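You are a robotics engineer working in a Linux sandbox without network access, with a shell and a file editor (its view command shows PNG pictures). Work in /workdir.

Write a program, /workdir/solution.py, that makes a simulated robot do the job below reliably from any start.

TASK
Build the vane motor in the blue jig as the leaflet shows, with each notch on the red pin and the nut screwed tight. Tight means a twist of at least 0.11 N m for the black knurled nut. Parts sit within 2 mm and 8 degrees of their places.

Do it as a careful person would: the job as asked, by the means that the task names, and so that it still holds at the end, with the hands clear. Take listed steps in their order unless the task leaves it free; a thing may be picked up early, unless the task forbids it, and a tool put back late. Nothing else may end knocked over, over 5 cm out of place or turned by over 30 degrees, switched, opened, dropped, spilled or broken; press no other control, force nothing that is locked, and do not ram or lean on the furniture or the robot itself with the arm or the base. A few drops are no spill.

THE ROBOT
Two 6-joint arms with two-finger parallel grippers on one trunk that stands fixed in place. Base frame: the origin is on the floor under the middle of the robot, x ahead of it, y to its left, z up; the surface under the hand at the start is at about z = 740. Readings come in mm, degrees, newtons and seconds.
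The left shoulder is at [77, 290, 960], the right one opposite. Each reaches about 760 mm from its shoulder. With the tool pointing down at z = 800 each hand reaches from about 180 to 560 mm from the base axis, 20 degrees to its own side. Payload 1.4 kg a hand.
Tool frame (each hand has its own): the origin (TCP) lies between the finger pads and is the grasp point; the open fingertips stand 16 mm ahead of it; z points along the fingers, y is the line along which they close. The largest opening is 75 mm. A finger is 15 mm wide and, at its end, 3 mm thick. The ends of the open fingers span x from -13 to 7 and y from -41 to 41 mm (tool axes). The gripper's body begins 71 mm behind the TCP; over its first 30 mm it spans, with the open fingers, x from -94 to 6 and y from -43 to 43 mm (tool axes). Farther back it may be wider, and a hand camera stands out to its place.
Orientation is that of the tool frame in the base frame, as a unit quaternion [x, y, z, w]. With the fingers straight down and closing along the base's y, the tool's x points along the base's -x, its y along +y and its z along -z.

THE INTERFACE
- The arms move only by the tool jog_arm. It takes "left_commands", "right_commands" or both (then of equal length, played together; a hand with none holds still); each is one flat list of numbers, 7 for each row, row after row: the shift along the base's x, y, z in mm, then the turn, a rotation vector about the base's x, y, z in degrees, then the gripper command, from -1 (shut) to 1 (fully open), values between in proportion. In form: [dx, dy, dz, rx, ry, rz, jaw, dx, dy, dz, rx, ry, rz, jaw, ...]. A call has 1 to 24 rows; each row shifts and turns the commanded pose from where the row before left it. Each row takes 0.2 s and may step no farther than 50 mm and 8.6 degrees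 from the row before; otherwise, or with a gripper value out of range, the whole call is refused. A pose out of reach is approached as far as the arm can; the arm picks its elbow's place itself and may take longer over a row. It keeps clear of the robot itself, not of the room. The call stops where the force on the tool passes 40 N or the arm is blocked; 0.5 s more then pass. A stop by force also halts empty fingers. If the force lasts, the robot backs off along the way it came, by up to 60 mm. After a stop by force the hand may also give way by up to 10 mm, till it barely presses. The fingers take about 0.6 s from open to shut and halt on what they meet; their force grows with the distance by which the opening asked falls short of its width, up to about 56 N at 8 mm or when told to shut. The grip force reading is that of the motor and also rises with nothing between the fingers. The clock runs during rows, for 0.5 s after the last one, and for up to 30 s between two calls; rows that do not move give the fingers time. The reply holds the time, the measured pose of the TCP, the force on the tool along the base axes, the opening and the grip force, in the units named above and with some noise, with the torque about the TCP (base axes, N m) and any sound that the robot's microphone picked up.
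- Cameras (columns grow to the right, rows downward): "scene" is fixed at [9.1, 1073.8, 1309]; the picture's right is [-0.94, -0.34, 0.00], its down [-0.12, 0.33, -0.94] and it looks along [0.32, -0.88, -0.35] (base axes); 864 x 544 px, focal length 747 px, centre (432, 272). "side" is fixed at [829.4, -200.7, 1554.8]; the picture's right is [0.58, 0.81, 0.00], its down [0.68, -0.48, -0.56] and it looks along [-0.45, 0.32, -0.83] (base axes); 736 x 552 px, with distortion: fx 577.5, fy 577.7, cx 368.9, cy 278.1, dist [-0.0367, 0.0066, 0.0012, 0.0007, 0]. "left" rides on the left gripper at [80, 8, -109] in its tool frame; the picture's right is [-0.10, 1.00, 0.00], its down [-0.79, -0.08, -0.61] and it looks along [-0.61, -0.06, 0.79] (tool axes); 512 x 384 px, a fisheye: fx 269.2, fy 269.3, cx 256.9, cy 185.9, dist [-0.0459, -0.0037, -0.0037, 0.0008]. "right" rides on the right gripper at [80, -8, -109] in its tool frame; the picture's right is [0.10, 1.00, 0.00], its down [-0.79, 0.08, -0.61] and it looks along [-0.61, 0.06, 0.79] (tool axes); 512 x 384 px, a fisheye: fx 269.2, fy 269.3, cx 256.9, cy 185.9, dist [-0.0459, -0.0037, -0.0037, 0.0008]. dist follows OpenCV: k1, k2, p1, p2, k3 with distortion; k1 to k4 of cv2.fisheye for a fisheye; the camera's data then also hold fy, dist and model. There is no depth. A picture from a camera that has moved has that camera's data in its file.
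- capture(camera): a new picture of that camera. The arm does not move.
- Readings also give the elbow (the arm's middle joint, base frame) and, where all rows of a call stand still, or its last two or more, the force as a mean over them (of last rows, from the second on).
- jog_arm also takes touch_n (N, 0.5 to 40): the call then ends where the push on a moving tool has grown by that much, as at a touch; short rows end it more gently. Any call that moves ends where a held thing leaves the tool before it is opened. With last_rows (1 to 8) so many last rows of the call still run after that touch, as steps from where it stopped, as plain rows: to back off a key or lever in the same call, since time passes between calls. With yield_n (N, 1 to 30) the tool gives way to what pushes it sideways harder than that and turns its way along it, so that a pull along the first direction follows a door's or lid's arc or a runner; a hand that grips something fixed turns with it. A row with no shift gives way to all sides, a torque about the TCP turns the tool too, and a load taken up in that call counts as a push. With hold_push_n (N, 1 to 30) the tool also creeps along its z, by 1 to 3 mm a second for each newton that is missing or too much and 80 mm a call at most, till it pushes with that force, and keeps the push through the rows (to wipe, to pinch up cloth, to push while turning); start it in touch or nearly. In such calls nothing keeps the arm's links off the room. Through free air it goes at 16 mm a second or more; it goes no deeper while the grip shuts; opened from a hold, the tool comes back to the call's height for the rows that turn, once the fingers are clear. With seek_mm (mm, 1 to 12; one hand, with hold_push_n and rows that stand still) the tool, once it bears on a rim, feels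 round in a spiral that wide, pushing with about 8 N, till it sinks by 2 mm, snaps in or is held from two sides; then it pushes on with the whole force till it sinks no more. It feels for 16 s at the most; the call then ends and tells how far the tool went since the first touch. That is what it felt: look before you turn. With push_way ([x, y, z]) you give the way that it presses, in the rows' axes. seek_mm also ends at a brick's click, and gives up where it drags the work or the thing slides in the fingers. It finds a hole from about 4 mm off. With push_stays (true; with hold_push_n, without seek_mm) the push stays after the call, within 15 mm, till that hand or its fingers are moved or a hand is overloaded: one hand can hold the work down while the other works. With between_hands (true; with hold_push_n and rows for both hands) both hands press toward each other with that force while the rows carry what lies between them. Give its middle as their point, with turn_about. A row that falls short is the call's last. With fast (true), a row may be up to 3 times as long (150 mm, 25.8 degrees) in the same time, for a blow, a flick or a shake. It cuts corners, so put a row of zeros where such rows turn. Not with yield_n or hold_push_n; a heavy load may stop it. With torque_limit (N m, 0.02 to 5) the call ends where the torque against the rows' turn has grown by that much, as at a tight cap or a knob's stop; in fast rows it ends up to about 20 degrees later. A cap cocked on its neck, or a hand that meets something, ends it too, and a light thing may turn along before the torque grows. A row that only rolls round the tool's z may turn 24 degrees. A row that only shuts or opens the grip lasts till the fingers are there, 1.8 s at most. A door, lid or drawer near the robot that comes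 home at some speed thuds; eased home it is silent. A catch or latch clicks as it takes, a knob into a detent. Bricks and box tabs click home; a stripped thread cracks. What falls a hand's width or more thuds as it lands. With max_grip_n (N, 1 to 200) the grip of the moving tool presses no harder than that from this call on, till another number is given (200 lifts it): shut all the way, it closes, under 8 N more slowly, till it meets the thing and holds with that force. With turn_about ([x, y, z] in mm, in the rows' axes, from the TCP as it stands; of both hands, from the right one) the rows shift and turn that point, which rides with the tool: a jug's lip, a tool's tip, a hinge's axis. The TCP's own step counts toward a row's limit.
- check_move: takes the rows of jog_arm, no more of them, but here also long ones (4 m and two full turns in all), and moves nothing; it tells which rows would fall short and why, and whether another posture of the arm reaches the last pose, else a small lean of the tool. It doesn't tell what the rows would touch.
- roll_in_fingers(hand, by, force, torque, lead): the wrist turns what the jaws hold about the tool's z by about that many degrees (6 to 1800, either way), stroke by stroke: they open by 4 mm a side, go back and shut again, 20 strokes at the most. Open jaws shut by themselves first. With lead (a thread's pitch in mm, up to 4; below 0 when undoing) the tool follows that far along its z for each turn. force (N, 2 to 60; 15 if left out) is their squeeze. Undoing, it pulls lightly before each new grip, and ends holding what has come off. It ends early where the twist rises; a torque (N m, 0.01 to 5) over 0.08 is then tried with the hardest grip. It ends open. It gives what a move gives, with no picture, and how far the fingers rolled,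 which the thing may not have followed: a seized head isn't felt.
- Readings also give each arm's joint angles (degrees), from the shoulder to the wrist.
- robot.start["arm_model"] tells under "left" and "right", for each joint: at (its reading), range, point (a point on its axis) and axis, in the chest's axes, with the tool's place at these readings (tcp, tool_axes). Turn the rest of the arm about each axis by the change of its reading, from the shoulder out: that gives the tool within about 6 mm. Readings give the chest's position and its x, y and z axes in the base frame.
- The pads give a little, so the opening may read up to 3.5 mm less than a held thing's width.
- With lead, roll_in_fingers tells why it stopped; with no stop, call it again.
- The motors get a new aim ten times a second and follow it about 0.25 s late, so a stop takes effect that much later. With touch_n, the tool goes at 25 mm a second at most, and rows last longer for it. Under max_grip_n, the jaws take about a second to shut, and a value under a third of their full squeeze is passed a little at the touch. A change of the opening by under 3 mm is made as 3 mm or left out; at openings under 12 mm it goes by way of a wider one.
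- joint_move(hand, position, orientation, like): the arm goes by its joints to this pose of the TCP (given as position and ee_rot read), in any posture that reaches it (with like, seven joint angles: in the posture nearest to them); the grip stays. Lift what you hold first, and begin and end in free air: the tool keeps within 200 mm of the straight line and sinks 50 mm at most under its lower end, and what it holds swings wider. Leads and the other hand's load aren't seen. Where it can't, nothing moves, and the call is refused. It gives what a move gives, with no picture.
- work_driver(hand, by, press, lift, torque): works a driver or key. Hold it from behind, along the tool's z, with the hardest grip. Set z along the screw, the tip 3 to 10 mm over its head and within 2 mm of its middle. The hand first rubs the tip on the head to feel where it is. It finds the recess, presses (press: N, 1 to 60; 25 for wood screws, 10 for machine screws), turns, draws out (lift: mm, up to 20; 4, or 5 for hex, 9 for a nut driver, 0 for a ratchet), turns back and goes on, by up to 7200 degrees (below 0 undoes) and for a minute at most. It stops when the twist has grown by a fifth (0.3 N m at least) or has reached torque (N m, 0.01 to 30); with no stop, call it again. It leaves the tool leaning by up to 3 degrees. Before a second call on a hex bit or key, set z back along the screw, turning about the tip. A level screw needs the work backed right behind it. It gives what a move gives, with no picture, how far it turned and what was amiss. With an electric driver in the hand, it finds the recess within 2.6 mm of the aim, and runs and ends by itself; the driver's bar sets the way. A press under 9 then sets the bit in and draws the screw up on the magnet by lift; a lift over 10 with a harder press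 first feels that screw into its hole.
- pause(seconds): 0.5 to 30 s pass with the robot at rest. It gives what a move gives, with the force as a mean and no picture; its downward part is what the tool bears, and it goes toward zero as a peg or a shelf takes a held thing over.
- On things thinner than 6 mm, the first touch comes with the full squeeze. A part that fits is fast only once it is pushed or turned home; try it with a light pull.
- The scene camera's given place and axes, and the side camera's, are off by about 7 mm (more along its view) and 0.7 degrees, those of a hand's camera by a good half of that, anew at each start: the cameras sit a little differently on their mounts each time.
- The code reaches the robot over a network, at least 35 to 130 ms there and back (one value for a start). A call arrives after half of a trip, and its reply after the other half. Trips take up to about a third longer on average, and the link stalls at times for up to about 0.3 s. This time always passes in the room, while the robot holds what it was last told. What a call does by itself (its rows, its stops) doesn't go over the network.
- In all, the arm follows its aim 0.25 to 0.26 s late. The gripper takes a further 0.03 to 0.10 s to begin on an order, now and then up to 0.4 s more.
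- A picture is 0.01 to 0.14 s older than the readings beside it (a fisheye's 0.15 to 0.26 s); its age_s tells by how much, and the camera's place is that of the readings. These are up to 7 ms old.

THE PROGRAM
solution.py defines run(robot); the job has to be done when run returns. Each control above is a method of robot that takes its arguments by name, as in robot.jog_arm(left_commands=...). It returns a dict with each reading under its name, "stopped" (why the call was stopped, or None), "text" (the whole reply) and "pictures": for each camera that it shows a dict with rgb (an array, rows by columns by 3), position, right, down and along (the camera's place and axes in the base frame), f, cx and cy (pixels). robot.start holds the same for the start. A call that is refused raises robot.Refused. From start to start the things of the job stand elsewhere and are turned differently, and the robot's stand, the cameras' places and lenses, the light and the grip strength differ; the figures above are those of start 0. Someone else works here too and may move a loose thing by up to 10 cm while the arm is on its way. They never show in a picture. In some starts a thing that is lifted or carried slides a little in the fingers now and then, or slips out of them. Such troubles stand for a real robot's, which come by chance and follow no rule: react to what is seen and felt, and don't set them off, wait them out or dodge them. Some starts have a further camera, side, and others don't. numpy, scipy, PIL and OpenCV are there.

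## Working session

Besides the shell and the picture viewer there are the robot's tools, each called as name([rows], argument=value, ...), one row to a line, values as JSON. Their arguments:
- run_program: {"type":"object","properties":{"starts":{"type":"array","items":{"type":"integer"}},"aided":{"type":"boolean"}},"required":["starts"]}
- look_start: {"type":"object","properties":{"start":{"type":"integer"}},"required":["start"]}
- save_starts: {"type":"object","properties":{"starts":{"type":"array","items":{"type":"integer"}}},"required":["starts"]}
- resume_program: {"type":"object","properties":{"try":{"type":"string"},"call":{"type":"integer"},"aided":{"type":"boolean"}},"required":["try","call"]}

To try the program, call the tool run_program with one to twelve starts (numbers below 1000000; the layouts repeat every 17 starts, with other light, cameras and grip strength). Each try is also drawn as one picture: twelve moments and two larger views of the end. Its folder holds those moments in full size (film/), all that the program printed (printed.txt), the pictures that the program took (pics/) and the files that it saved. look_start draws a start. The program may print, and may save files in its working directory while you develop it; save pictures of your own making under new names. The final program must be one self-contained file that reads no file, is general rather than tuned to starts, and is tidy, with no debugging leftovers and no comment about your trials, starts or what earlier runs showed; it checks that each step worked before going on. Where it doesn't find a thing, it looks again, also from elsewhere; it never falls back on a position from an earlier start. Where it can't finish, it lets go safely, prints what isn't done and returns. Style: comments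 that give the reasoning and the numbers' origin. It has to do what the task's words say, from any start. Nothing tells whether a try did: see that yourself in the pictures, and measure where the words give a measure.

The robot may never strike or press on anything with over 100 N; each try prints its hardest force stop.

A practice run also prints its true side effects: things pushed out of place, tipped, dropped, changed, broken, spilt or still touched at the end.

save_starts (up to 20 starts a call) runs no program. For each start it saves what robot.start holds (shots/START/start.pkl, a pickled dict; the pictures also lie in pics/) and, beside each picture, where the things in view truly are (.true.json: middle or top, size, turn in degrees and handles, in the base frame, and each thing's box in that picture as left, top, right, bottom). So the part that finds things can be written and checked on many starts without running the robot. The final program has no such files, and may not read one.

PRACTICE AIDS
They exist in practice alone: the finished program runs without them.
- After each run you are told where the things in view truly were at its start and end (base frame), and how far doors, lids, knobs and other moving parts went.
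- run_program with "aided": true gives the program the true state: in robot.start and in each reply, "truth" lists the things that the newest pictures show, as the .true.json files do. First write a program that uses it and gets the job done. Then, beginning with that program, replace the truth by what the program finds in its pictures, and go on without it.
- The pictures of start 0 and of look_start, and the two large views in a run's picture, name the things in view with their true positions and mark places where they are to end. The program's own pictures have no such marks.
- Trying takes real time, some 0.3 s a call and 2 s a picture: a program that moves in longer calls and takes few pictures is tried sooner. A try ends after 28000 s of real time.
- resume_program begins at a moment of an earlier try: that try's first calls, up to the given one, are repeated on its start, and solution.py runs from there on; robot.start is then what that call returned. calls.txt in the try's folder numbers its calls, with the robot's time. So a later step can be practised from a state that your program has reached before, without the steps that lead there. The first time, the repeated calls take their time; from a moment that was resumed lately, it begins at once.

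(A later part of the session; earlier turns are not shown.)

```bash
cd /workdir && sed -n 262,300p src/g_job.py; ls runs/053_start318 | head; grep -n -E '^==|!!|Trying|Not done' runs/053_start318/trace.txt
```

```text
        self.thing.frame[2, 3] = TABLE  # however it sat in the fingers

    def put_aside(self):
        """Stands the thing at the free place that this grip reaches best."""
        grips, obstacles = self.way.grips, self.bench.obstacles(self.thing)
        tables = [(grips.taking(Thing(self.shape, stop), obstacles)[self.way.grip[0]], stop)
                  for stop in self.bench.stops(self.thing)]
        costs, stop = min(tables, key=lambda pair: pair[0].min())
        self.set_down(Seat(stop @ upright(0, 0, 0, (costs.argmin() - self.way.grip[1]) * grips.step)))

    def let_go(self, opening):
        """Opens the fingers and draws them straight up, clear of the thing."""
        arm = self.arm
        self.thing.frame = arm.tool() @ self.held
        self.bench.update(self.thing, self.thing.frame)
        arm.load = 0
        arm.grip(opening)
        arm.play()  # the fingers may begin half a second late, and a moving hand would fling the thing
        arm.line(raised(arm.tool(), max(25, self.shape.high[2] - self.part.tips + 10)), 60)
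        arm.grip(75)
        arm.play()

    def lies_home(self, picture):
        """Whether a picture shows the part in its seat. If it shows it higher up, that place is kept."""
        home, blockers = self.jig @ self.place, [Thing(JIG, self.jig), *self.bench.stack(self.jig)]
        if self.shape is VANE:  # its edges are lost in the slot's, but its red top is plain
            top = carry(home, [[x, y, 23.6] for x in range(-4, 5, 2) for y in (-1, 0, 1)])
            red = picture.red(top) & picture.in_view(top, blockers)
            print('  placed', red.sum(), round(red.mean(), 2), report(np.zeros(6)), [(t['centre'], t['yaw'], t['tilt']) for t in LOG.log[-1][2].get('truth', []) if 'vane' in t['name'] and t['centre'][2] > 770])  # DEBUG
            LOG.notes.append(('placed', len(LOG.log), 'vane'))  # DEBUG
            return red.sum() >= 4
        fit = best_fit(self.shape, [raised(home, rise) for rise in (0, 2, 4, 7)], picture,
                       spread([0.7, 0.7, 1.5], [2, 2, 4]), blockers=blockers)
        print('  placed', fit.count, round(fit.support, 2), report(gap(home, fit.frame)), [(t['centre'], t['yaw'], t['tilt']) for t in LOG.log[-1][2].get('truth', []) if t['name'].split()[-1] in self.shape.name and t['centre'][2] > 760])  # DEBUG
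        LOG.notes.append(('placed', len(LOG.log), self.shape.name, inverse(picture.camera) @ fit.frame))  # DEBUG
        if fit.support < 0.5:
            return False
        if self.shape is NUT:  # the bearing has much its outline; only the nut is a third as bright as the plate
            top, plate = (picture.colours(carry(fit.frame, hoop(*circle)))[:, 0] for circle in ((9, 16), (24, -11)))
calls.txt
ck_109.pkl
ck_130.pkl
ck_159.pkl
ck_166.pkl
ck_181.pkl
ck_191.pkl
ck_206.pkl
ck_216.pkl
ck_255.pkl
49:== bearing call 32 left (0, 1.0)  cost 0.1 at [388.  96.] to [547. 162. 761.] yaws [6, 98]
69:== lower plate call 53 left (0, 1.0)  cost 0.1 at [442. 282.] to [547. 162. 764.] yaws [6, 98]
92:== rotor call 74 right (0, 1.0)  cost 3.2 at [ 493. -162.] to [388.  76. 740.] yaws [-21, -66]
101:== rotor call 89 left (0, 1.0)  cost 0.1 at [386.  75.] to [547. 162. 748.] yaws [24, 98]
120:== cylinder call 109 left (24, 3.0)  cost 5.9 at [625. 195.] to [388.  88. 740.] yaws [-14, 54]
124:Trying again, because the cylinder is not where it was.
125:!! the cylinder is not where it was
130:== cylinder call 130 left (36, 4.0)  cost 10.5 at [646.  97.] to [388.  88. 740.] yaws [15, -66]
144:== cylinder call 159 left (0, 1.0)  cost 0.2 at [392.  84.] to [547. 162. 774.] yaws [-144, 98]
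167:== vane call 181 left (0, 3)  cost 1.3 at [391.  11.] to [546. 177. 774.] yaws [-83, 91]
194:== vane call 206 left (8, 6)  cost 2.7 at [458.  18.] to [547. 148. 774.] yaws [-83, -89]
200:!! adrift 217 [ -3.9   0.2 -12.7   0.5   1.5   0.1] [ 21.  67.  33.  76.  81. -70.]
226:== vane call 255 left (16, 6)  cost 3.1 at [492.  22.] to [561. 162. 774.] yaws [-83, 1]
248:== vane call 283 left (24, -5)  cost 4.3 at [425.  14.] to [532. 161. 774.] yaws [-83, 2]
272:== upper plate call 304 left (0, 1.0)  cost 0.4 at [439. 170.] to [547. 162. 798.] yaws [-68, 86]
333:== bearing call 356 left (0, 1.0)  cost 0.1 at [399. -84.] to [547. 162. 803.] yaws [-156, 98]
383:== nut call 400 left (36, 4.0)  cost 4.3 at [643.  43.] to [547. 162. 819.] yaws [-24, -88]
410:== spanner call 441 left (8, 1.6666666666666665) cost 0 sweep 200
448:!! bias 551 [-0.   0.  -1.   0.5  0.1  0.1]
479:Trying again, because the nut jams 3 mm over the bearing.
480:!! the nut jams 3 mm over the bearing
```

```bash
cd /workdir && grep -n -E '^==|!!|Trying|Not done' runs/053_start315/trace.txt; cat runs/053_start315/printed.txt | tail -20
```

```text
45:== bearing call 36 right (8, 1.6666666666666665)  cost 1.1 at [ 292. -232.] to [343. 105. 761.] yaws [6, 97]
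64:== lower plate call 59 left (0, 1.0)  cost 0.1 at [248. 220.] to [343. 105. 764.] yaws [-96, -89]
89:== rotor call 83 left (0, 1.0)  cost 0.1 at [223. -98.] to [343. 105. 748.] yaws [-6, 73]
108:== cylinder call 102 left (0, 1.0)  cost 3.2 at [225. 131.] to [316. 220. 740.] yaws [42, 66]
117:== cylinder call 114 left (0, 1.0)  cost 0.1 at [314. 220.] to [343. 105. 774.] yaws [-18, 73]
135:== vane call 133 left (0, 3)  cost 0.9 at [351. -26.] to [343.  90. 774.] yaws [-90, -90]
153:== vane call 151 left (0, 3)  cost 0.9 at [386. -24.] to [357. 105. 774.] yaws [-90, 0]
171:== vane call 168 left (0, 3)  cost 2.2 at [284. -23.] to [342. 120. 774.] yaws [-91, 90]
202:== vane call 195 right (-8, 6)  cost 2.7 at [317. -23.] to [328. 105. 774.] yaws [90, -180]
226:== upper plate call 217 left (8, 1.6666666666666665)  cost 0.8 at [429.  73.] to [343. 105. 798.] yaws [49, -89]
250:== bearing call 241 left (-16, -0.33333333333333326)  cost 3.2 at [199. -10.] to [343. 105. 803.] yaws [-36, 55]
255:Trying again, because the bearing is not where it was.
256:!! the bearing is not where it was
260:== bearing call 253 right (-16, -0.33333333333333326)  cost 13.2 at [171. -62.] to [343. 105. 803.] yaws [0, 157]
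263:Trying again, because the bearing is not where it was.
264:!! the bearing is not where it was
268:== bearing call 262 right (-16, -0.33333333333333326)  cost 17.1 at [172. -62.] to [343. 105. 803.] yaws [0, 157]
271:Trying again, because the bearing is not where it was.
272:!! the bearing is not where it was
276:== bearing call 271 right (-16, -0.33333333333333326)  cost 21.0 at [172. -63.] to [343. 105. 803.] yaws [0, 157]
279:Trying again, because the bearing is not where it was.
280:!! the bearing is not where it was
284:Not done: fit the bearing, fit the nut, tighten the nut. Stopped because no arm can bring the bearing to the jig.
Not done: fit the bearing, fit the nut, tighten the nut. Stopped because no arm can bring the bearing to the jig.
calls 281 cpu 181
```

```bash
cd /workdir && sed -n 167,335p runs/053_start318/trace.txt | cut -c1-220
```

```text
== vane call 181 left (0, 3)  cost 1.3 at [391.  11.] to [546. 177. 774.] yaws [-83, 91]
   check holder 501 0.92 [-0.7 -0.3  1.5  0.4  0.   0.2] z 742.6 notch 0.91
   check holder 531 0.9 [-0.1 -0.7 -0.5  0.2 -0.1  0.1] z 742.1 notch 0.91
   at [0.3 1.  3. ] [-0.2 -0.  -0.1]
   at [ 0.3 -0.1  2. ] [-0.4 -0.1 -0.2]
   gripped 2.7 60.2
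   check holder 520 0.92 [ 0.2  0.   0.6  0.1 -0.2  0. ] z 742.7 notch 0.91
   jig 469 0.87 [ 1.1 -0.   0.1  0.5 -0.4  0.2] tilt 0.65
   rotor 185 0.86 [ 0.2  0.1 -0.   0.  -0.  -0. ]
   jig 486 0.88 [-0.6 -1.3  0.5  0.2  0.1 -0.2] tilt 0.77
   rotor 180 0.83 [-0.1  0.1 -0.1  0.  -0.   0.3]
  over 23.3 [-0.4  0.3 29.5 -0.  -0.4 -0.3] [0. 0.]  
  peck [ 0.1 -0.9 19.2 -0.7 -0.4 -0.1] [-4.3, -0.2, 0.4]
   jig 500 0.9 [-0.5 -0.3 -0.3 -0.3  0.1 -0.2] tilt 0.51
   rotor 186 0.82 [-0.1 -0.1 -0.   0.  -0.   0.1]
  over 19.2 [-0.1 -0.4 19.5 -0.6 -0.2 -0. ] [0.  0.5]  
  peck [ 0.6  0.8 20.6 -0.2 -0.3  0. ] [1.8, -0.6, 1.9]
   jig 493 0.86 [ 0.2 -0.5 -0.4 -0.  -0.   0. ] tilt 0.5
   rotor 184 0.82 [ 0.3  0.1  0.  -0.   0.  -0.6]
  over 19.2 [ 0.2  0.2 21.  -0.3 -0.2  0.6] [0. 1.]  
  peck [-0.3 -0.6 17.6 -0.3 -0.1 -0.2] [-6.2, 0.8, 1.1]
   jig 518 0.89 [-0.   0.2  0.   0.  -0.1 -0.1] tilt 0.55
   rotor 184 0.81 [-0.1  0.1 -0.   0.  -0.   0. ]
  true [-0.  -0.4 17.6 -0.4 -0.1 -0.2] 0.5
   jig 506 0.87 [0.2 0.8 0.9 0.1 0.1 0.1] tilt 0.62
   rotor 194 0.76 [ 0.1  0.1 -0.  -0.  -0.  -0.1]
  placed 6 0.4 [0. 0. 0. 0. 0. 0.] [([550.0, 165.0, 785.0], 89.0, 0)]
== vane call 206 left (8, 6)  cost 2.7 at [458.  18.] to [547. 148. 774.] yaws [-83, -89]
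   check holder 480 0.92 [ 0.4  0.1 -0.4  0.4  0.1 -0.1] z 742.3 notch 0.91
   check holder 504 0.92 [-0.5 -0.1 -0.5  0.2  0.  -0. ] z 741.7 notch 0.88
   at [-0.5 -0.4  0.2] [ 0.1  0.1 -0.2]
   gripped 2.7 60.2
   check holder 488 0.91 [0.4 0.4 0.4 0.2 0.  0.1] z 742.1 notch 0.91
!! adrift 217 [ -3.9   0.2 -12.7   0.5   1.5   0.1] [ 21.  67.  33.  76.  81. -70.]
   drift 1.7 33
   jig 371 0.89 [ 2.4 -0.9  0.8  0.2 -0.2 -0. ] tilt 0.28
   rotor 175 0.8 [-0.2 -0.5  0.1 -0.   0.   0.3]
   drift 0.7 33
   jig 390 0.89 [ 0.6 -0.5  1.2 -0.  -0.2 -0.1] tilt 0.4
   rotor 165 0.76 [-0.  -0.  -0.   0.   0.  -0.1]
  over 23.3 [ 0.2 -0.7 28.8 -0.1 -0.1  0.3] [0. 0.]  
  peck [-0.2  1.2 17.6  0.8 -0.2 -0. ] [-5.5, 3.3, -0.6]
   jig 382 0.91 [-0.6 -0.1 -0.9  0.1  0.3 -0.2] tilt 0.22
   rotor 154 0.81 [-0.3  0.  -0.   0.  -0.  -0. ]
  true [-0.1  0.4 18.6  0.5 -0.2  0.2] 0.5
   jig 387 0.92 [ 0.5 -0.1 -0.2 -0.1 -0.1  0.1] tilt 0.21
   rotor 168 0.8 [ 0.2 -0.  -0.  -0.   0.   0.3]
  true [ 0.  -2.5 24.1 -0.3 -0.2 -0.2] 0.5
   jig 390 0.91 [-0.2 -0.5 -0.5 -0.1  0.1  0.1] tilt 0.09
   rotor 168 0.77 [ 0.  -0.1  0.  -0.   0.  -0.2]
  true [-0.2 -3.  24.4 -0.4 -0.2  0.2] 0.5
   jig 381 0.9 [ 0.4  0.4  0.1 -0.1 -0.   0. ] tilt 0.13
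   rotor 170 0.79 [-0.  -0.1 -0.  -0.   0.   0.1]
  true [-0.7 -3.4 24.4 -0.5 -0.2 -0.1] 0.5
   jig 396 0.93 [-0.4  0.2  0.2  0.   0.1  0. ] tilt 0.05
   rotor 166 0.82 [-0.1  0.1 -0.1 -0.   0.  -0.2]
   jig 374 0.84 [ 0.4  0.2  0.4  0.1 -0.1 -0. ] tilt 0.17
   rotor 158 0.77 [ 0.1 -0.1 -0.   0.   0.   0.3]
  placed 4 0.27 [0. 0. 0. 0. 0. 0.] [([543.0, 133.0, 800.0], -113.0, 90), ([550.0, 165.0, 785.0], 89.0, 0)]
== vane call 255 left (16, 6)  cost 3.1 at [492.  22.] to [561. 162. 774.] yaws [-83, 1]
   check holder 453 0.91 [ 0.3 -0.4 -0.1  0.3  0.2 -0.1] z 742.1 notch 0.91
   check holder 469 0.93 [-0.6 -0.3 -0.6  0.3  0.1  0. ] z 741.5 notch 0.91
   at [-0.4 -0.2  1. ] [-0.1 -0.1 -0.2]
   gripped 2.7 59.5
   check holder 435 0.95 [0.7 0.6 0.4 0.1 0.2 0. ] z 741.9 notch 0.91
   jig 385 0.88 [0.7 0.3 2.  0.  0.  0.1] tilt 0.02
   rotor 172 0.77 [ 0.   0.3 -0.1 -0.   0.  -0.3]
   jig 404 0.87 [ 0.4  0.2 -0.   0.1 -0.1 -0. ] tilt 0.12
   rotor 180 0.76 [ 0.1  0.1 -0.1  0.   0.1  0.1]
  over 23.3 [ 0.6  0.6 27.3 -0.  -0.1 -0.4] [0. 0.]  
  peck [ 1.5  0.3 20.4 -0.4 -0.5  0. ] [-3.7, 0.8, 1.2]
  lower [ 0.6  0.3 18.  -0.  -0.4 -0.3] [4.1, -1.4, 0.2]
   jig 404 0.88 [-0.3 -0.7 -0.  -0.2  0.1 -0. ] tilt 0.09
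   rotor 163 0.8 [-0.   0.1 -0.1  0.   0.  -0.2]
  true [ 0.3 -0.2 18.1 -0.2 -0.3 -0.1] 0.5
   jig 363 0.9 [-0.1 -1.  -0.8  0.2  0.  -0.1] tilt 0.09
   rotor 152 0.79 [ 0.1  0.2 -0.  -0.   0.   0.6]
  placed 0 0.0 [0. 0. 0. 0. 0. 0.] [([568.0, 150.0, 785.0], 1.0, 0), ([543.0, 133.0, 800.0], -113.0, 90), ([550.0, 165.0, 785.0], 89.0, 0)]
   jig 534 0.94 [-0.2 -0.8 -0.8 -0.3  0.2 -0.2] tilt 0.33
   rotor 120 0.86 [-0.4 -0.5  0.   0.  -0.   0.1]
  placed 15 1.0 [0. 0. 0. 0. 0. 0.] [([568.0, 150.0, 785.0], 1.0, 0), ([543.0, 133.0, 800.0], -113.0, 90), ([550.0, 165.0, 785.0], 89.0, 0)]
== vane call 283 left (24, -5)  cost 4.3 at [425.  14.] to [532. 161. 774.] yaws [-83, 2]
   check holder 435 0.95 [-1.2  0.  -0.7  0.3  0.2  0. ] z 741.1 notch 0.91
   check holder 415 0.97 [-0.1 -0.2 -0.1  0.1  0.2  0.1] z 741.0 notch 0.91
   at [ 0.1 -0.2  0.5] [ 0.2  0.2 -0.2]
   gripped 2.9 60.0
   check holder 388 0.98 [-0.1 -0.   0.4  0.1  0.1  0. ] z 741.4 notch 0.89
   jig 546 0.91 [-0.5  0.5  0.3  0.   0.1  0.1] tilt 0.1
   rotor 111 0.82 [ 0.1  0.2 -0.  -0.   0.  -0.2]
   jig 545 0.91 [ 0.1 -0.1 -0.1 -0.1 -0.  -0.1] tilt 0.09
   rotor 83 0.82 [ 0.  -0.  -0.   0.   0.  -0.2]
  over 23.3 [-0.5  0.7 29.  -0.   0.1  0.2] [0. 0.]  
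  peck [ 2.4  0.1 16.6 -0.7 -1.  -0.2] [-3.6, 1.1, 0.8]
   jig 528 0.92 [-0.3 -0.8  0.2  0.1  0.  -0.1] tilt 0.11
   rotor 44 0.8 [ 0.1  0.   0.   0.  -0.  -0.6]
  true [ 2.2 -0.4 16.4 -0.6 -1.   0.5] -0.5
   jig 513 0.92 [-0.1 -1.2  0.2  0.  -0.   0. ] tilt 0.1
   rotor 49 0.76 [-0.   0.1  0.  -0.  -0.  -0.3]
  true [ 0.3 -0.4 16.  -0.7 -0.7  0.2] -0.5
   jig 536 0.91 [-0.3 -0.6 -0.3 -0.1 -0.1 -0.2] tilt 0.03
   rotor 50 0.78 [ 0.1 -0.1  0.   0.   0.   0.3]
  true [ 0.1 -0.3 16.9 -0.8 -0.8 -0.1] -0.5
   jig 525 0.9 [ 0.1  1.1  0.3 -0.1  0.3  0. ] tilt 0.35
   rotor 139 0.8 [ 0.1  0.1 -0.   0.   0.   0.5]
  placed 15 1.0 [0. 0. 0. 0. 0. 0.] [([568.0, 150.0, 785.0], 1.0, 0), ([543.0, 133.0, 800.0], -113.0, 90), ([535.0, 151.0, 785.0], -3.0, 0), ([550.0, 165.0, 785.0], 89.0, 0)]
== upper plate call 304 left (0, 1.0)  cost 0.4 at [439. 170.] to [547. 162. 798.] yaws [-68, 86]
   check holder 258 0.95 [ 0.8  1.9 -0.9  0.3  0.  -0.3] z 740.5 notch 0.91
   notch 0.0 0.57 before 0.1
   check upper plate 153 0.92 [ 0.   0.6  0.4 -0.2 -0.1 -0.1] z 740.2 notch 0.57
   notch 0.0 0.5 before -0.3
   check upper plate 232 0.89 [ 0.3 -0.  -0.  -0.1  0.   0.3] z 740.2 notch 0.67
   at [-0.1  0.3 -0.7] [-0.  -0.2  0. ]
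   gripped 57.0 59.7
   held 213 0.8 [-0.2  0.1 -0.4 -0.  -0.   0. ] total [-0.2  0.1 -0.5  0.1  0.  -0. ]  0.8
   notch 0.0 0.54 before -0.0
   drift 1.0 46
   drift 0.5 46
   held 213 0.83 [ 0.   0.  -0.2 -0.1 -0.   0. ] total [-0.2  0.1 -0.7  0.  -0.  -0. ]  0.82
   jig 487 0.84 [ 1.3 -0.7  1.6  0.4 -0.5  0.1] tilt 0.64
   held 213 0.8 [ 0.   0.  -0.2 -0.1 -0.  -0. ] total [-0.2  0.1 -0.7  0.1 -0.  -0.1]  0.79
   jig 448 0.89 [-0.6 -0.8 -0.7 -0.1  0.1 -0. ] tilt 0.51
  over 12.5 [ 0.4  0.8 15.1  0.3  0.  -0.1] [0. 0.]  
  peck [ 0.1 -0.4 11.   0.4  0.2 -0. ] [-5.2, 1.2, -0.5]
  lower [-1.5 -0.9  3.1 -0.   0.3 -0.1] [6.5, 0.3, 2.1]
  lower [ 0.  -1.   2.9 -0.   0.3  0.1] [6.4, -0.2, 2.1]
   held 215 0.79 [ 0.1 -0.  -0.   0.1  1.  -0.1] total [-0.1  0.  -0.5  0.2  1.  -0.2]  0.78
   jig 452 0.88 [ 0.3 -0.1 -0.3  0.1 -0.2 -0. ] tilt 0.74
  over 2.9 [ 0.2 -1.   3.   0.1  1.4  0.2] [0.   0.25]  
  peck [ 0.6 -0.4  3.   0.4  1.6  0.1] [2.5, -1.7, 0.3]
   held 215 0.79 [ 0.1  0.   0.   0.   1.  -0. ] total [-0.1  0.1 -0.5  0.1  1.  -0. ]  0.77
   jig 450 0.84 [-0.3  0.4  0.2  0.1  0.1  0.1] tilt 0.77
  over 2.9 [ 0.4 -0.5  2.8  0.4  1.7 -0.1] [-0.25  0.5 ] askew 
   held 215 0.82 [ 0.  -0.  -0.   0.1  0.8 -0.2] total [-0.2  0.1 -0.6  0.2  0.8 -0.2]  0.82
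   jig 452 0.9 [-0.2 -1.8  1.   0.2 -0.2 -0. ] tilt 1.11
  over 2.9 [ 0.9 -1.2  8.2 -0.2  0.2  0.2] [-0.25  0.5 ]  
  peck [ 0.5  0.1  2.2  0.6  0.3 -0. ] [-6.3, 1.3, -0.1]
   held 216 0.78 [ 0.  -0.  -0.   0.   1.  -0.2] total [-0.2  0.  -0.6  0.1  1.  -0.2]  0.78
   jig 447 0.86 [-0.8 -0.3 -1.   0.   0.2 -0.1] tilt 1.02
  over 2.9 [ 0.7 -0.6  3.1  0.5  0.4  0.1] [-0.25  0.5 ]  
  peck [ 1.  -1.4  2.9  0.6  0.5  0.1] [-1.3, 0.5, 1.4]
   held 217 0.78 [ 0.1  0.  -0.   0.   1.1 -0. ] total [-0.1  0.1 -0.6  0.1  1.1 -0.1]  0.78
   jig 445 0.86 [ 0.5  0.4 -0.2 -0.2 -0.   0.1] tilt 0.86
  over 2.9 [ 0.4 -0.9  3.2  0.6  0.4 -0.1] [-0.25  0.5 ]  
  peck [ 0.4 -0.7  2.8  0.7  0.4 -0.1] [-0.3, 0.2, 1.2]
   held 217 0.82 [ 0.  -0.   0.1 -0.1  1.6 -0.1] total [-0.2  0.1 -0.5  0.1  1.6 -0.1]  0.8
   jig 451 0.89 [ 0.1 -0.1  0.1  0.3 -0.   0. ] tilt 1.07
  over 2.9 [ 0.8 -0.6  2.6  0.8  1.1 -0. ] [-0.25  0.5 ]  
  peck [ 0.6 -0.3  2.8  0.8  1.2  0. ] [2.7, -0.6, 1.7]
   held 217 0.81 [ 0.1  0.   0.1 -0.2  1.8  0.1] total [-0.1  0.1 -0.5 -0.1  1.8  0.1]  0.79
   jig 448 0.86 [-0.1 -0.4  0.  -0.1 -0.  -0.1] tilt 1.01
  over 2.9 [ 0.8 -0.3  2.8  0.9  1.3 -0.1] [-0.5  0.5]  
  peck [ 1.  -0.5  2.5  0.9  1.4  0. ] [-5.0, 1.4, -0.1]
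   held 217 0.81 [ 0.   0.   0.1 -0.1  1.7 -0.2] total [-0.2  0.1 -0.4  0.   1.7 -0.2]  0.79
   jig 449 0.89 [-0.3  0.4  0.1 -0.   0.   0. ] tilt 0.99
  over 2.9 [ 0.6 -0.8  2.4  0.8  1.3  0.4] [-0.5  0.5]  
  peck [ 0.5 -1.1  2.5  0.8  1.5  0. ] [-2.6, 1.2, 0.3]
   held 216 0.76 [ 0.1  0.   0.1 -0.1  1.7 -0.1] total [-0.2  0.1 -0.5 -0.   1.7 -0.1]  0.74
   jig 448 0.88 [ 0.3 -0.  -0.2 -0.3  0.1 -0. ] tilt 0.7
   jig 487 0.85 [0.1 1.3 0.7 0.1 0.2 0.1] tilt 0.62
  placed 227 0.92 [-0.1  0.   2.2 -5.   1.3  0.4] [([550.0, 150.0, 769.0], -90.0, 180), ([550.0, 150.0, 805.0], -90.0, 5)]
   jig 420 0.83 [-0.1 -0.3 -0.3 -0.7  0.3 -0.3] tilt 0.19
  placed 150 0.96 [-0.2  0.2  3.8 -2.5  0.7 -0.4] [([550.0, 150.0, 769.0], -90.0, 180), ([550.0, 150.0, 805.0], -90.0, 5)]
   jig 530 0.95 [-0.5  2.7 -0.4 -0.   0.1  0.3] tilt 0.21
  placed 223 0.89 [ 0.1 -0.4  2.1 -3.8  1.5  0.7] [([550.0, 150.0, 769.0], -90.0, 180), ([550.0, 150.0, 805.0], -90.0, 5)]
   jig 384 0.85 [ 1.4 -1.  -0.1  0.5 -0.1 -0. ] tilt 0.34
  placed 186 0.93 [-0.3  0.3  1.5 -4.2  1.1  0.3] [([550.0, 150.0, 769.0], -90.0, 180), ([550.0, 150.0, 805.0], -90.0, 5)]
== bearing call 356 left (0, 1.0)  cost 0.1 at [399. -84.] to [547. 162. 803.] yaws [-156, 98]
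   check holder 144 0.97 [-0.5 -2.   0.9  0.1 -0.2 -0.1] z 741.4 notch 0.0
   check bearing 222 0.9 [-1.5 -0.7 -0.3 -0.  -0.1  0. ] z 739.7 notch 0.94
```

```bash
cd /workdir && sed -n 335,500p runs/053_start318/trace.txt | cut -c1-200 | grep -v -E 'jig |held' | tail -90; cat runs/053_start318/printed.txt
```

```text
  peck [-0.5 -0.6  5.3 -0.4 -0.4 -0. ] [-5.4, 1.4, 1.9]
  lower [ 0.4  0.2  5.3  0.1 -0.3 -0.2] [4.6, -0.4, 6.2]
  over 7.5 [-0.6  0.1  5.1 -0.5  0.  -0.1] [0.5 0. ]  
  peck [ 0.8 -2.1  6.8 -0.7 -0.6 -0.1] [-4.9, 0.8, 2.4]
  over 7.5 [ 1.  -1.6  7.  -0.3 -0.7 -0. ] [0.5 0. ]  
  peck [ 0.1  0.3  6.7  0.2 -0.7 -0. ] [-5.1, 1.5, 2.5]
  over 7.5 [ 0.4  0.2  6.9  0.  -0.6 -0.1] [ 0.   -0.75]  
  peck [-0.1 -2.8  6.9 -0.4 -0.7 -0. ] [-7.3, 1.4, 3.3]
  over 7.5 [ 0.2 -2.6  7.2 -0.4 -0.2  0.1] [ 0.   -0.75]  
  peck [ 0.4 -2.4  7.  -0.2 -0.4 -0.2] [-6.1, 1.4, 2.1]
  over 7.5 [ 0.7 -2.2  7.1 -0.4 -0.4 -0.4] [ 0.   -0.75]  
  peck [-0.5 -1.5  7.  -0.3 -0.3 -0.1] [-4.7, 0.2, 3.1]
  over 7.5 [-0.4 -1.8  6.7 -0.2 -0.7 -0.1] [ 0.25 -0.5 ]  
  peck [ 1.2 -1.9  6.9 -0.1 -1.3 -0.1] [-4.7, -0.3, 2.3]
  over 7.5 [ 1.1 -1.9  6.8 -0.2 -0.7 -0. ] [ 0.  -0.5]  
  peck [-0.2 -0.7  5.4  0.1 -0.4  0. ] [-5.7, 1.1, 2.5]
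  lower [ 0.8  0.   4.8  0.3 -0.5 -0. ] [3.0, 0.8, 7.7]
  placed 156 0.8 [ 0.4  0.8  1.7 -1.8  1.1 -0. ] [([550.0, 150.0, 765.0], -176.0, 0), ([550.0, 150.0, 809.0], 121.0, 5)]
== nut call 400 left (36, 4.0)  cost 4.3 at [643.  43.] to [547. 162. 819.] yaws [-24, -88]
   drift 0.4 30
   check nut 101 0.88 [-2.1 -3.  -0.1  0.1  0.2  0. ] z 740.8 notch 0.86
   check nut 91 0.79 [-1.  -0.3 -0.8  0.   0.1  0. ] z 739.9 notch 0.84
   felt 103 0.59 [-2.   1.   0.2  0.   0.   0. ] level 740.1 [-6.2, 3.9, 7.4]
   at [0.5 0.2 3.6] [-0.  -0.2  0. ]
   at [-4.7  0.3 -4.4] [0.4 0.8 0. ]
   at [-5.7 -0.1 -5.4] [ 0.5  0.9 -0. ]
   at [-3.1 -0.7 -3.3] [ 0.2  0.7 -0.1]
   gripped 25.2 59.4
   drift 0.6 45
  over 5 [-3.  -5.   6.3 -0.8  0.6 -0.1] [0. 0.] askew 
  over 5 [-1.8 -2.8  6.2 -0.3  0.4  0.1] [0. 0.]  
  peck [ 0.2 -0.7  0.4  0.   0.2 -0.2] [-5.3, 0.5, 2.2]
  placed 95 0.78 [-0.3 -0.1  0.4  0.7 -0.   0. ] [([550.0, 150.0, 827.0], -42.0, 0)]
  placed 96 0.7 [-0.3  0.8  1.  -0.5 -0.6 -0. ] [([550.0, 150.0, 827.0], -42.0, 0)]
== spanner call 441 left (8, 1.6666666666666665) cost 0 sweep 200
   drift 1.8 46
  nut 102 0.74 7.5 hand [-1.1 -0.9  7.7 -0.2  0.2 -0.2] [(827.0, -42.0)]
   stroke 200 [  0.   -0.9   7.8  -0.3   0.1 160.2] [0.7, 0.2, -2.2] 0.04 25.2 35.3 None
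  nut 102 0.75 6.8 hand [ 0.4 -2.3  7.8 -0.3 -0.1 -0.3] [(826.0, 119.0)]
   stroke 200 [ -1.2   0.9   7.   -0.   -0.3 160.1] [6.7, -2.0, 0.5] 0.0 25.5 34.2 None
   drift 0.4 47
  nut 102 0.69 6.0 hand [-1.  -3.5  7.1 -0.6 -0.2 -0.2] [(825.0, -80.0)]
   stroke 200 [ -1.3   0.4   9.2  -0.2  -0.3 160. ] [0.5, 0.0, 0.3] 0.06 25.6 35.1 None
   drift 0.4 46
  nut 102 0.67 5.8 hand [ 1.7 -1.2  8.3  0.1 -0.2  0.1] [(825.0, 81.0)]
   stroke 200 [ -2.3   0.5   8.    0.3  -0.3 160.2] [-4.0, 1.6, 0.2] 0.08 25.1 34.6 None
  nut 102 0.61 5.1 hand [ 1.8  0.5  8.   0.1 -0.4 -0. ] [(824.0, -118.0)]
   stroke 200 [ -1.5   0.9   1.9   0.3  -0.1 160. ] [8.4, -1.4, -0.6] 0.04 25.7 34.3 None
   drift 1.8 47
  nut 102 0.67 4.1 hand [ 0.6 -2.9  7.2 -0.4  0.2 -0.2] [(823.0, 42.0)]
   stroke 200 [ -1.7   1.2   6.8   0.2  -0.3 160.5] [0.2, 0.9, -1.2] 0.03 25.6 35.1 None
   drift 1.0 48
  nut 102 0.68 3.3 hand [ 0.9 -2.2  5.8  0.1 -0.3  0.1] [(823.0, -157.0)]
   stroke 200 [ -1.8   1.4   5.2   0.3  -0.5 160.4] [7.0, -1.8, 0.8] 0.08 25.2 34.7 None
   drift 0.4 47
  nut 102 0.7 2.8 hand [-0.1 -1.5  4.6 -0.4  0.1 -0.1] [(822.0, 4.0)]
   stroke 200 [ -2.   -1.5   3.3   0.1  -0.1 160.9] [-10.4, 2.9, -5.1] 0.16 25.1 31.7 None
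  nut 102 0.73 2.3 hand [ 0.5 -2.2  4.8  0.2 -0.2  0.2] [(822.0, -176.0)]
   stroke 200 [ -1.   -1.3   3.5   0.1   0.1 162. ] [0.7, -0.7, -1.5] 0.27 25.6 34.6 None
   drift 0.4 47
  nut 102 0.68 2.7 hand [-0.2 -2.8  4.4 -0.6 -0.5  0. ] [(822.0, 162.0)]
!! bias 551 [-0.   0.  -1.   0.5  0.1  0.1]
   stroke 30 [ -1.2   0.9   2.2  -0.1   0.1 -14.8] [-0.7, -0.9, 0.2] 0.09 25.2 33.6 stopped in row 20 (left hand): the torque grew by the amount asked; the commanded pose is 
  nut 102 0.74 2.4 hand [-1.3 -1.1  2.4 -0.3 -0.1 -0.2] [(822.0, 159.0)]
   stroke 30 [ -2.    1.3   1.6   0.2   0.4 -13.9] [1.2, -0.3, 0.6] 0.06 25.2 32.2 stopped in row 17 (left hand): the torque grew by the amount asked; the commanded pose is 
  nut 102 0.77 2.4 hand [-1.4 -3.2  4.1 -0.8  0.2  0.3] [(822.0, 156.0)]
   stroke 30 [  1.2  -0.9   4.2  -0.3  -0.2 -29. ] [-0.2, -0.5, 3.8] 0.18 25.3 32.6 None
   drift 0.3 46
  nut 104 0.66 2.5 hand [ 0.1 -0.1  1.6 -0.1  0.2 -0. ] [(822.0, 146.0)]
   stroke 200 [ 0.1  1.6  4.4  0.  -0.3 -2.1] [2.2, -0.7, 0.0] -0.08 25.6 36.9 stopped in row 4 (left hand): the torque grew by the amount asked; the commanded pose is n
   drift 0.5 47
   drift 0.6 47
  nut 102 0.76 2.3 hand [-0.3 -1.4  0.5 -0.   0.4 -0.1] [(822.0, 148.0)]
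   stroke 30 [  0.4   0.4   0.2  -0.2   0.  -29.3] [4.1, -1.0, 2.9] 0.18 25.5 35.6 None
  nut 104 0.72 2.1 hand [ 0.1 -0.2  1.3 -0.  -0.   0.2] [(822.0, 120.0)]
   stroke 200 [ -1.1  -0.3   2.4  -0.2  -0.1 172.3] [-8.3, 3.5, -0.1] -0.04 25.5 34.7 stopped in row 4 (left hand): the torque grew by the amount asked; the commanded pose is n
  nut 102 0.75 2.6 hand [ 1.  -2.4  1.  -0.4  0.2 -0.2] [(822.0, 111.0)]
   stroke 30 [  0.   -0.4  -0.2  -0.2   0.  -28.8] [-8.0, 1.8, 1.1] 0.25 25.7 37.9 None
  nut 102 0.74 2.8 hand [-0.9 -0.4  0.6 -0.3 -0.2 -0.2] [(822.0, 101.0)]
   stroke 30 [-1.3  1.   1.6 -0.1  0.3 -7.6] [-0.1, -0.3, 0.4] 0.06 25.2 33.4 stopped in row 11 (left hand): the torque grew by the amount asked; the commanded pose is 
  nut 102 0.66 2.5 hand [-0.8 -1.8  2.8 -0.3  0.1 -0.1] [(822.0, 101.0)]
   stroke 30 [ -1.7   0.4  -2.3  -0.2   0.  -28. ] [-4.8, 0.3, -0.4] 0.33 25.5 35.8 None
  nut 102 0.66 2.7 hand [ 0.5 -0.   2.5  0.1 -0.1 -0.2] [(822.0, 92.0)]
Trying again, because the nut jams 3 mm over the bearing.
!! the nut jams 3 mm over the bearing
  nut 103 0.75 2.8 hand [ 2.1  1.4  4.5  0.4 -0.1  0.1] [(822.0, 92.0)]
   stroke 200 [  0.    0.6   0.7   0.2   0.1 -22. ] [2.1, -0.8, 0.6] -0.04 25.2 32.2 stopped in row 6 (left hand): the torque grew by the amount asked; the commanded pose is n
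  nut 104 0.8 2.4 hand [-0.7  1.6  0.9  0.2  0.   0.2] [(822.0, 92.0)]
   stroke 30 [-1.   0.9  0.1  0.   0.1 -2. ] [2.4, -0.4, 0.7] 0.06 25.7 34.9 stopped in row 6 (left hand): the torque grew by the amount asked; the commanded pose is n
  nut 104 0.73 1.9 hand [ 1.6  0.1  1.8 -0.2 -0.2 -0.2] [(822.0, 92.0)]
calls 658 cpu 213
```

```bash
cd /workdir && sed -n 250,290p runs/053_start315/trace.txt | cut -c1-220; ls runs/053_start315/pics | tail -40; tail -35 runs/053_start315/calls.txt | cut -c1-150
```

```text
== bearing call 241 left (-16, -0.33333333333333326)  cost 3.2 at [199. -10.] to [343. 105. 803.] yaws [-36, 55]
   check holder 100 0.92 [-1.6  2.5  2.8 -0.   0.2 -0.1] z 742.5 notch 0.0
   check nut 54 0.63 [-0.1  2.9  0.9  0.  -0.  -0. ] z 741.4 notch 0.72
   check bearing 211 0.87 [-0.8  1.2  1.  -0.1 -0.1  0. ] z 740.6 notch 0.94
   check bearing 148 0.4 [-5.  -8.   0.6 -0.  -0.   0. ] z 741.3 notch 0.35
Trying again, because the bearing is not where it was.
!! the bearing is not where it was
     bearing [172.  -63.5] 0.72 [(0.62, 0), (0.74, 0)]  0.96
     bearing [368.5  41.5] 0.21 [(0.24, 0), (0.22, 0)]  -0.05
     bearing [317.5  44.5] 0.18 [(0.24, 0), (0.3, 0)]  -0.01
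== bearing call 253 right (-16, -0.33333333333333326)  cost 13.2 at [171. -62.] to [343. 105. 803.] yaws [0, 157]
   check holder 96 0.91 [-2.4  4.6  3.2  0.3  0.1  0.6] z 743.0 notch 0.0
   check bearing 210 0.11 [-0.6 -1.7 -0.   0.   0.  -0. ] z 740.0 notch 0.19
Trying again, because the bearing is not where it was.
!! the bearing is not where it was
     bearing [172. -65.] 0.76 [(0.7, 0), (0.55, 0)]  1.02
     bearing [316.  37.] 0.17 [(0.24, 0), (0.33, 0)]  0.01
     bearing [368.5  37. ] 0.15 [(0.26, 0), (0.37, 0)]  0.03
== bearing call 262 right (-16, -0.33333333333333326)  cost 17.1 at [172. -62.] to [343. 105. 803.] yaws [0, 157]
   check holder 94 0.9 [-3.2  4.3  4.5  0.2  0.2  0.6] z 744.2 notch 0.0
   check bearing 210 0.13 [-0.2 -1.3 -0.   0.   0.   0. ] z 740.0 notch 0.25
Trying again, because the bearing is not where it was.
!! the bearing is not where it was
     bearing [172. -65.] 0.74 [(0.85, 0), (0.6, 0)]  1.09
     bearing [317.5  37. ] 0.19 [(0.25, 0), (0.3, 0)]  -0.01
     bearing [367.  37.] 0.17 [(0.18, 0), (0.18, 0)]  -0.15
== bearing call 271 right (-16, -0.33333333333333326)  cost 21.0 at [172. -63.] to [343. 105. 803.] yaws [0, 157]
   check holder 97 0.9 [-2.5  4.5  3.4  0.2  0.1  0.5] z 743.2 notch 0.0
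   check bearing 211 0.13 [-0.3 -0.6 -0.1  0.   0.   0. ] z 739.9 notch 0.3
Trying again, because the bearing is not where it was.
!! the bearing is not where it was
     bearing [172. -65.] 0.73 [(0.72, 0), (0.56, 0)]  0.96
     bearing [317.5  37. ] 0.19 [(0.29, 0), (0.29, 0)]  -0.01
     bearing [367.  37.] 0.16 [(0.29, 0), (0.34, 0)]  0.0
Not done: fit the bearing, fit the nut, tighten the nut. Stopped because no arm can bring the bearing to the jig.
267_left.json
267_left.png
271_left.json
271_left.png
276_left.json
276_left.png
278_left.json
278_left.png
280_left.json
280_left.png
284_right.json
284_right.png
287_right.json
287_right.png
289_right.json
289_right.png
291_right.json
291_right.png
294_right.json
294_right.png
296_right.json
296_right.png
298_right.json
298_right.png
301_right.json
301_right.png
304_right.json
304_right.png
306_right.json
306_right.png
308_right.json
308_right.png
310_right.json
310_right.png
314_right.json
314_right.png
316_right.json
316_right.png
318_right.json
318_right.png
247 505.6 s jog_arm
248 510.2 s jog_arm
249 510.3 s capture
250 513.2 s jog_arm
251 513.4 s capture
252 516.1 s jog_arm
253 516.2 s capture
254 525.3 s jog_arm
255 525.4 s capture
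256 527.7 s jog_arm
257 532.9 s jog_arm
258 533.0 s capture
259 535.5 s jog_arm
260 535.6 s capture
261 537.9 s jog_arm
262 538.0 s capture
263 547.3 s jog_arm
264 547.4 s capture
265 549.7 s jog_arm
266 554.9 s jog_arm
267 555.0 s capture
268 557.5 s jog_arm
269 557.6 s capture
270 559.9 s jog_arm
271 560.0 s capture
272 569.1 s jog_arm
273 569.2 s capture
274 571.5 s jog_arm
275 576.6 s jog_arm
276 576.8 s capture
277 579.3 s jog_arm
278 579.4 s capture
279 581.7 s jog_arm
280 581.8 s capture
281 594.8 s jog_arm
```

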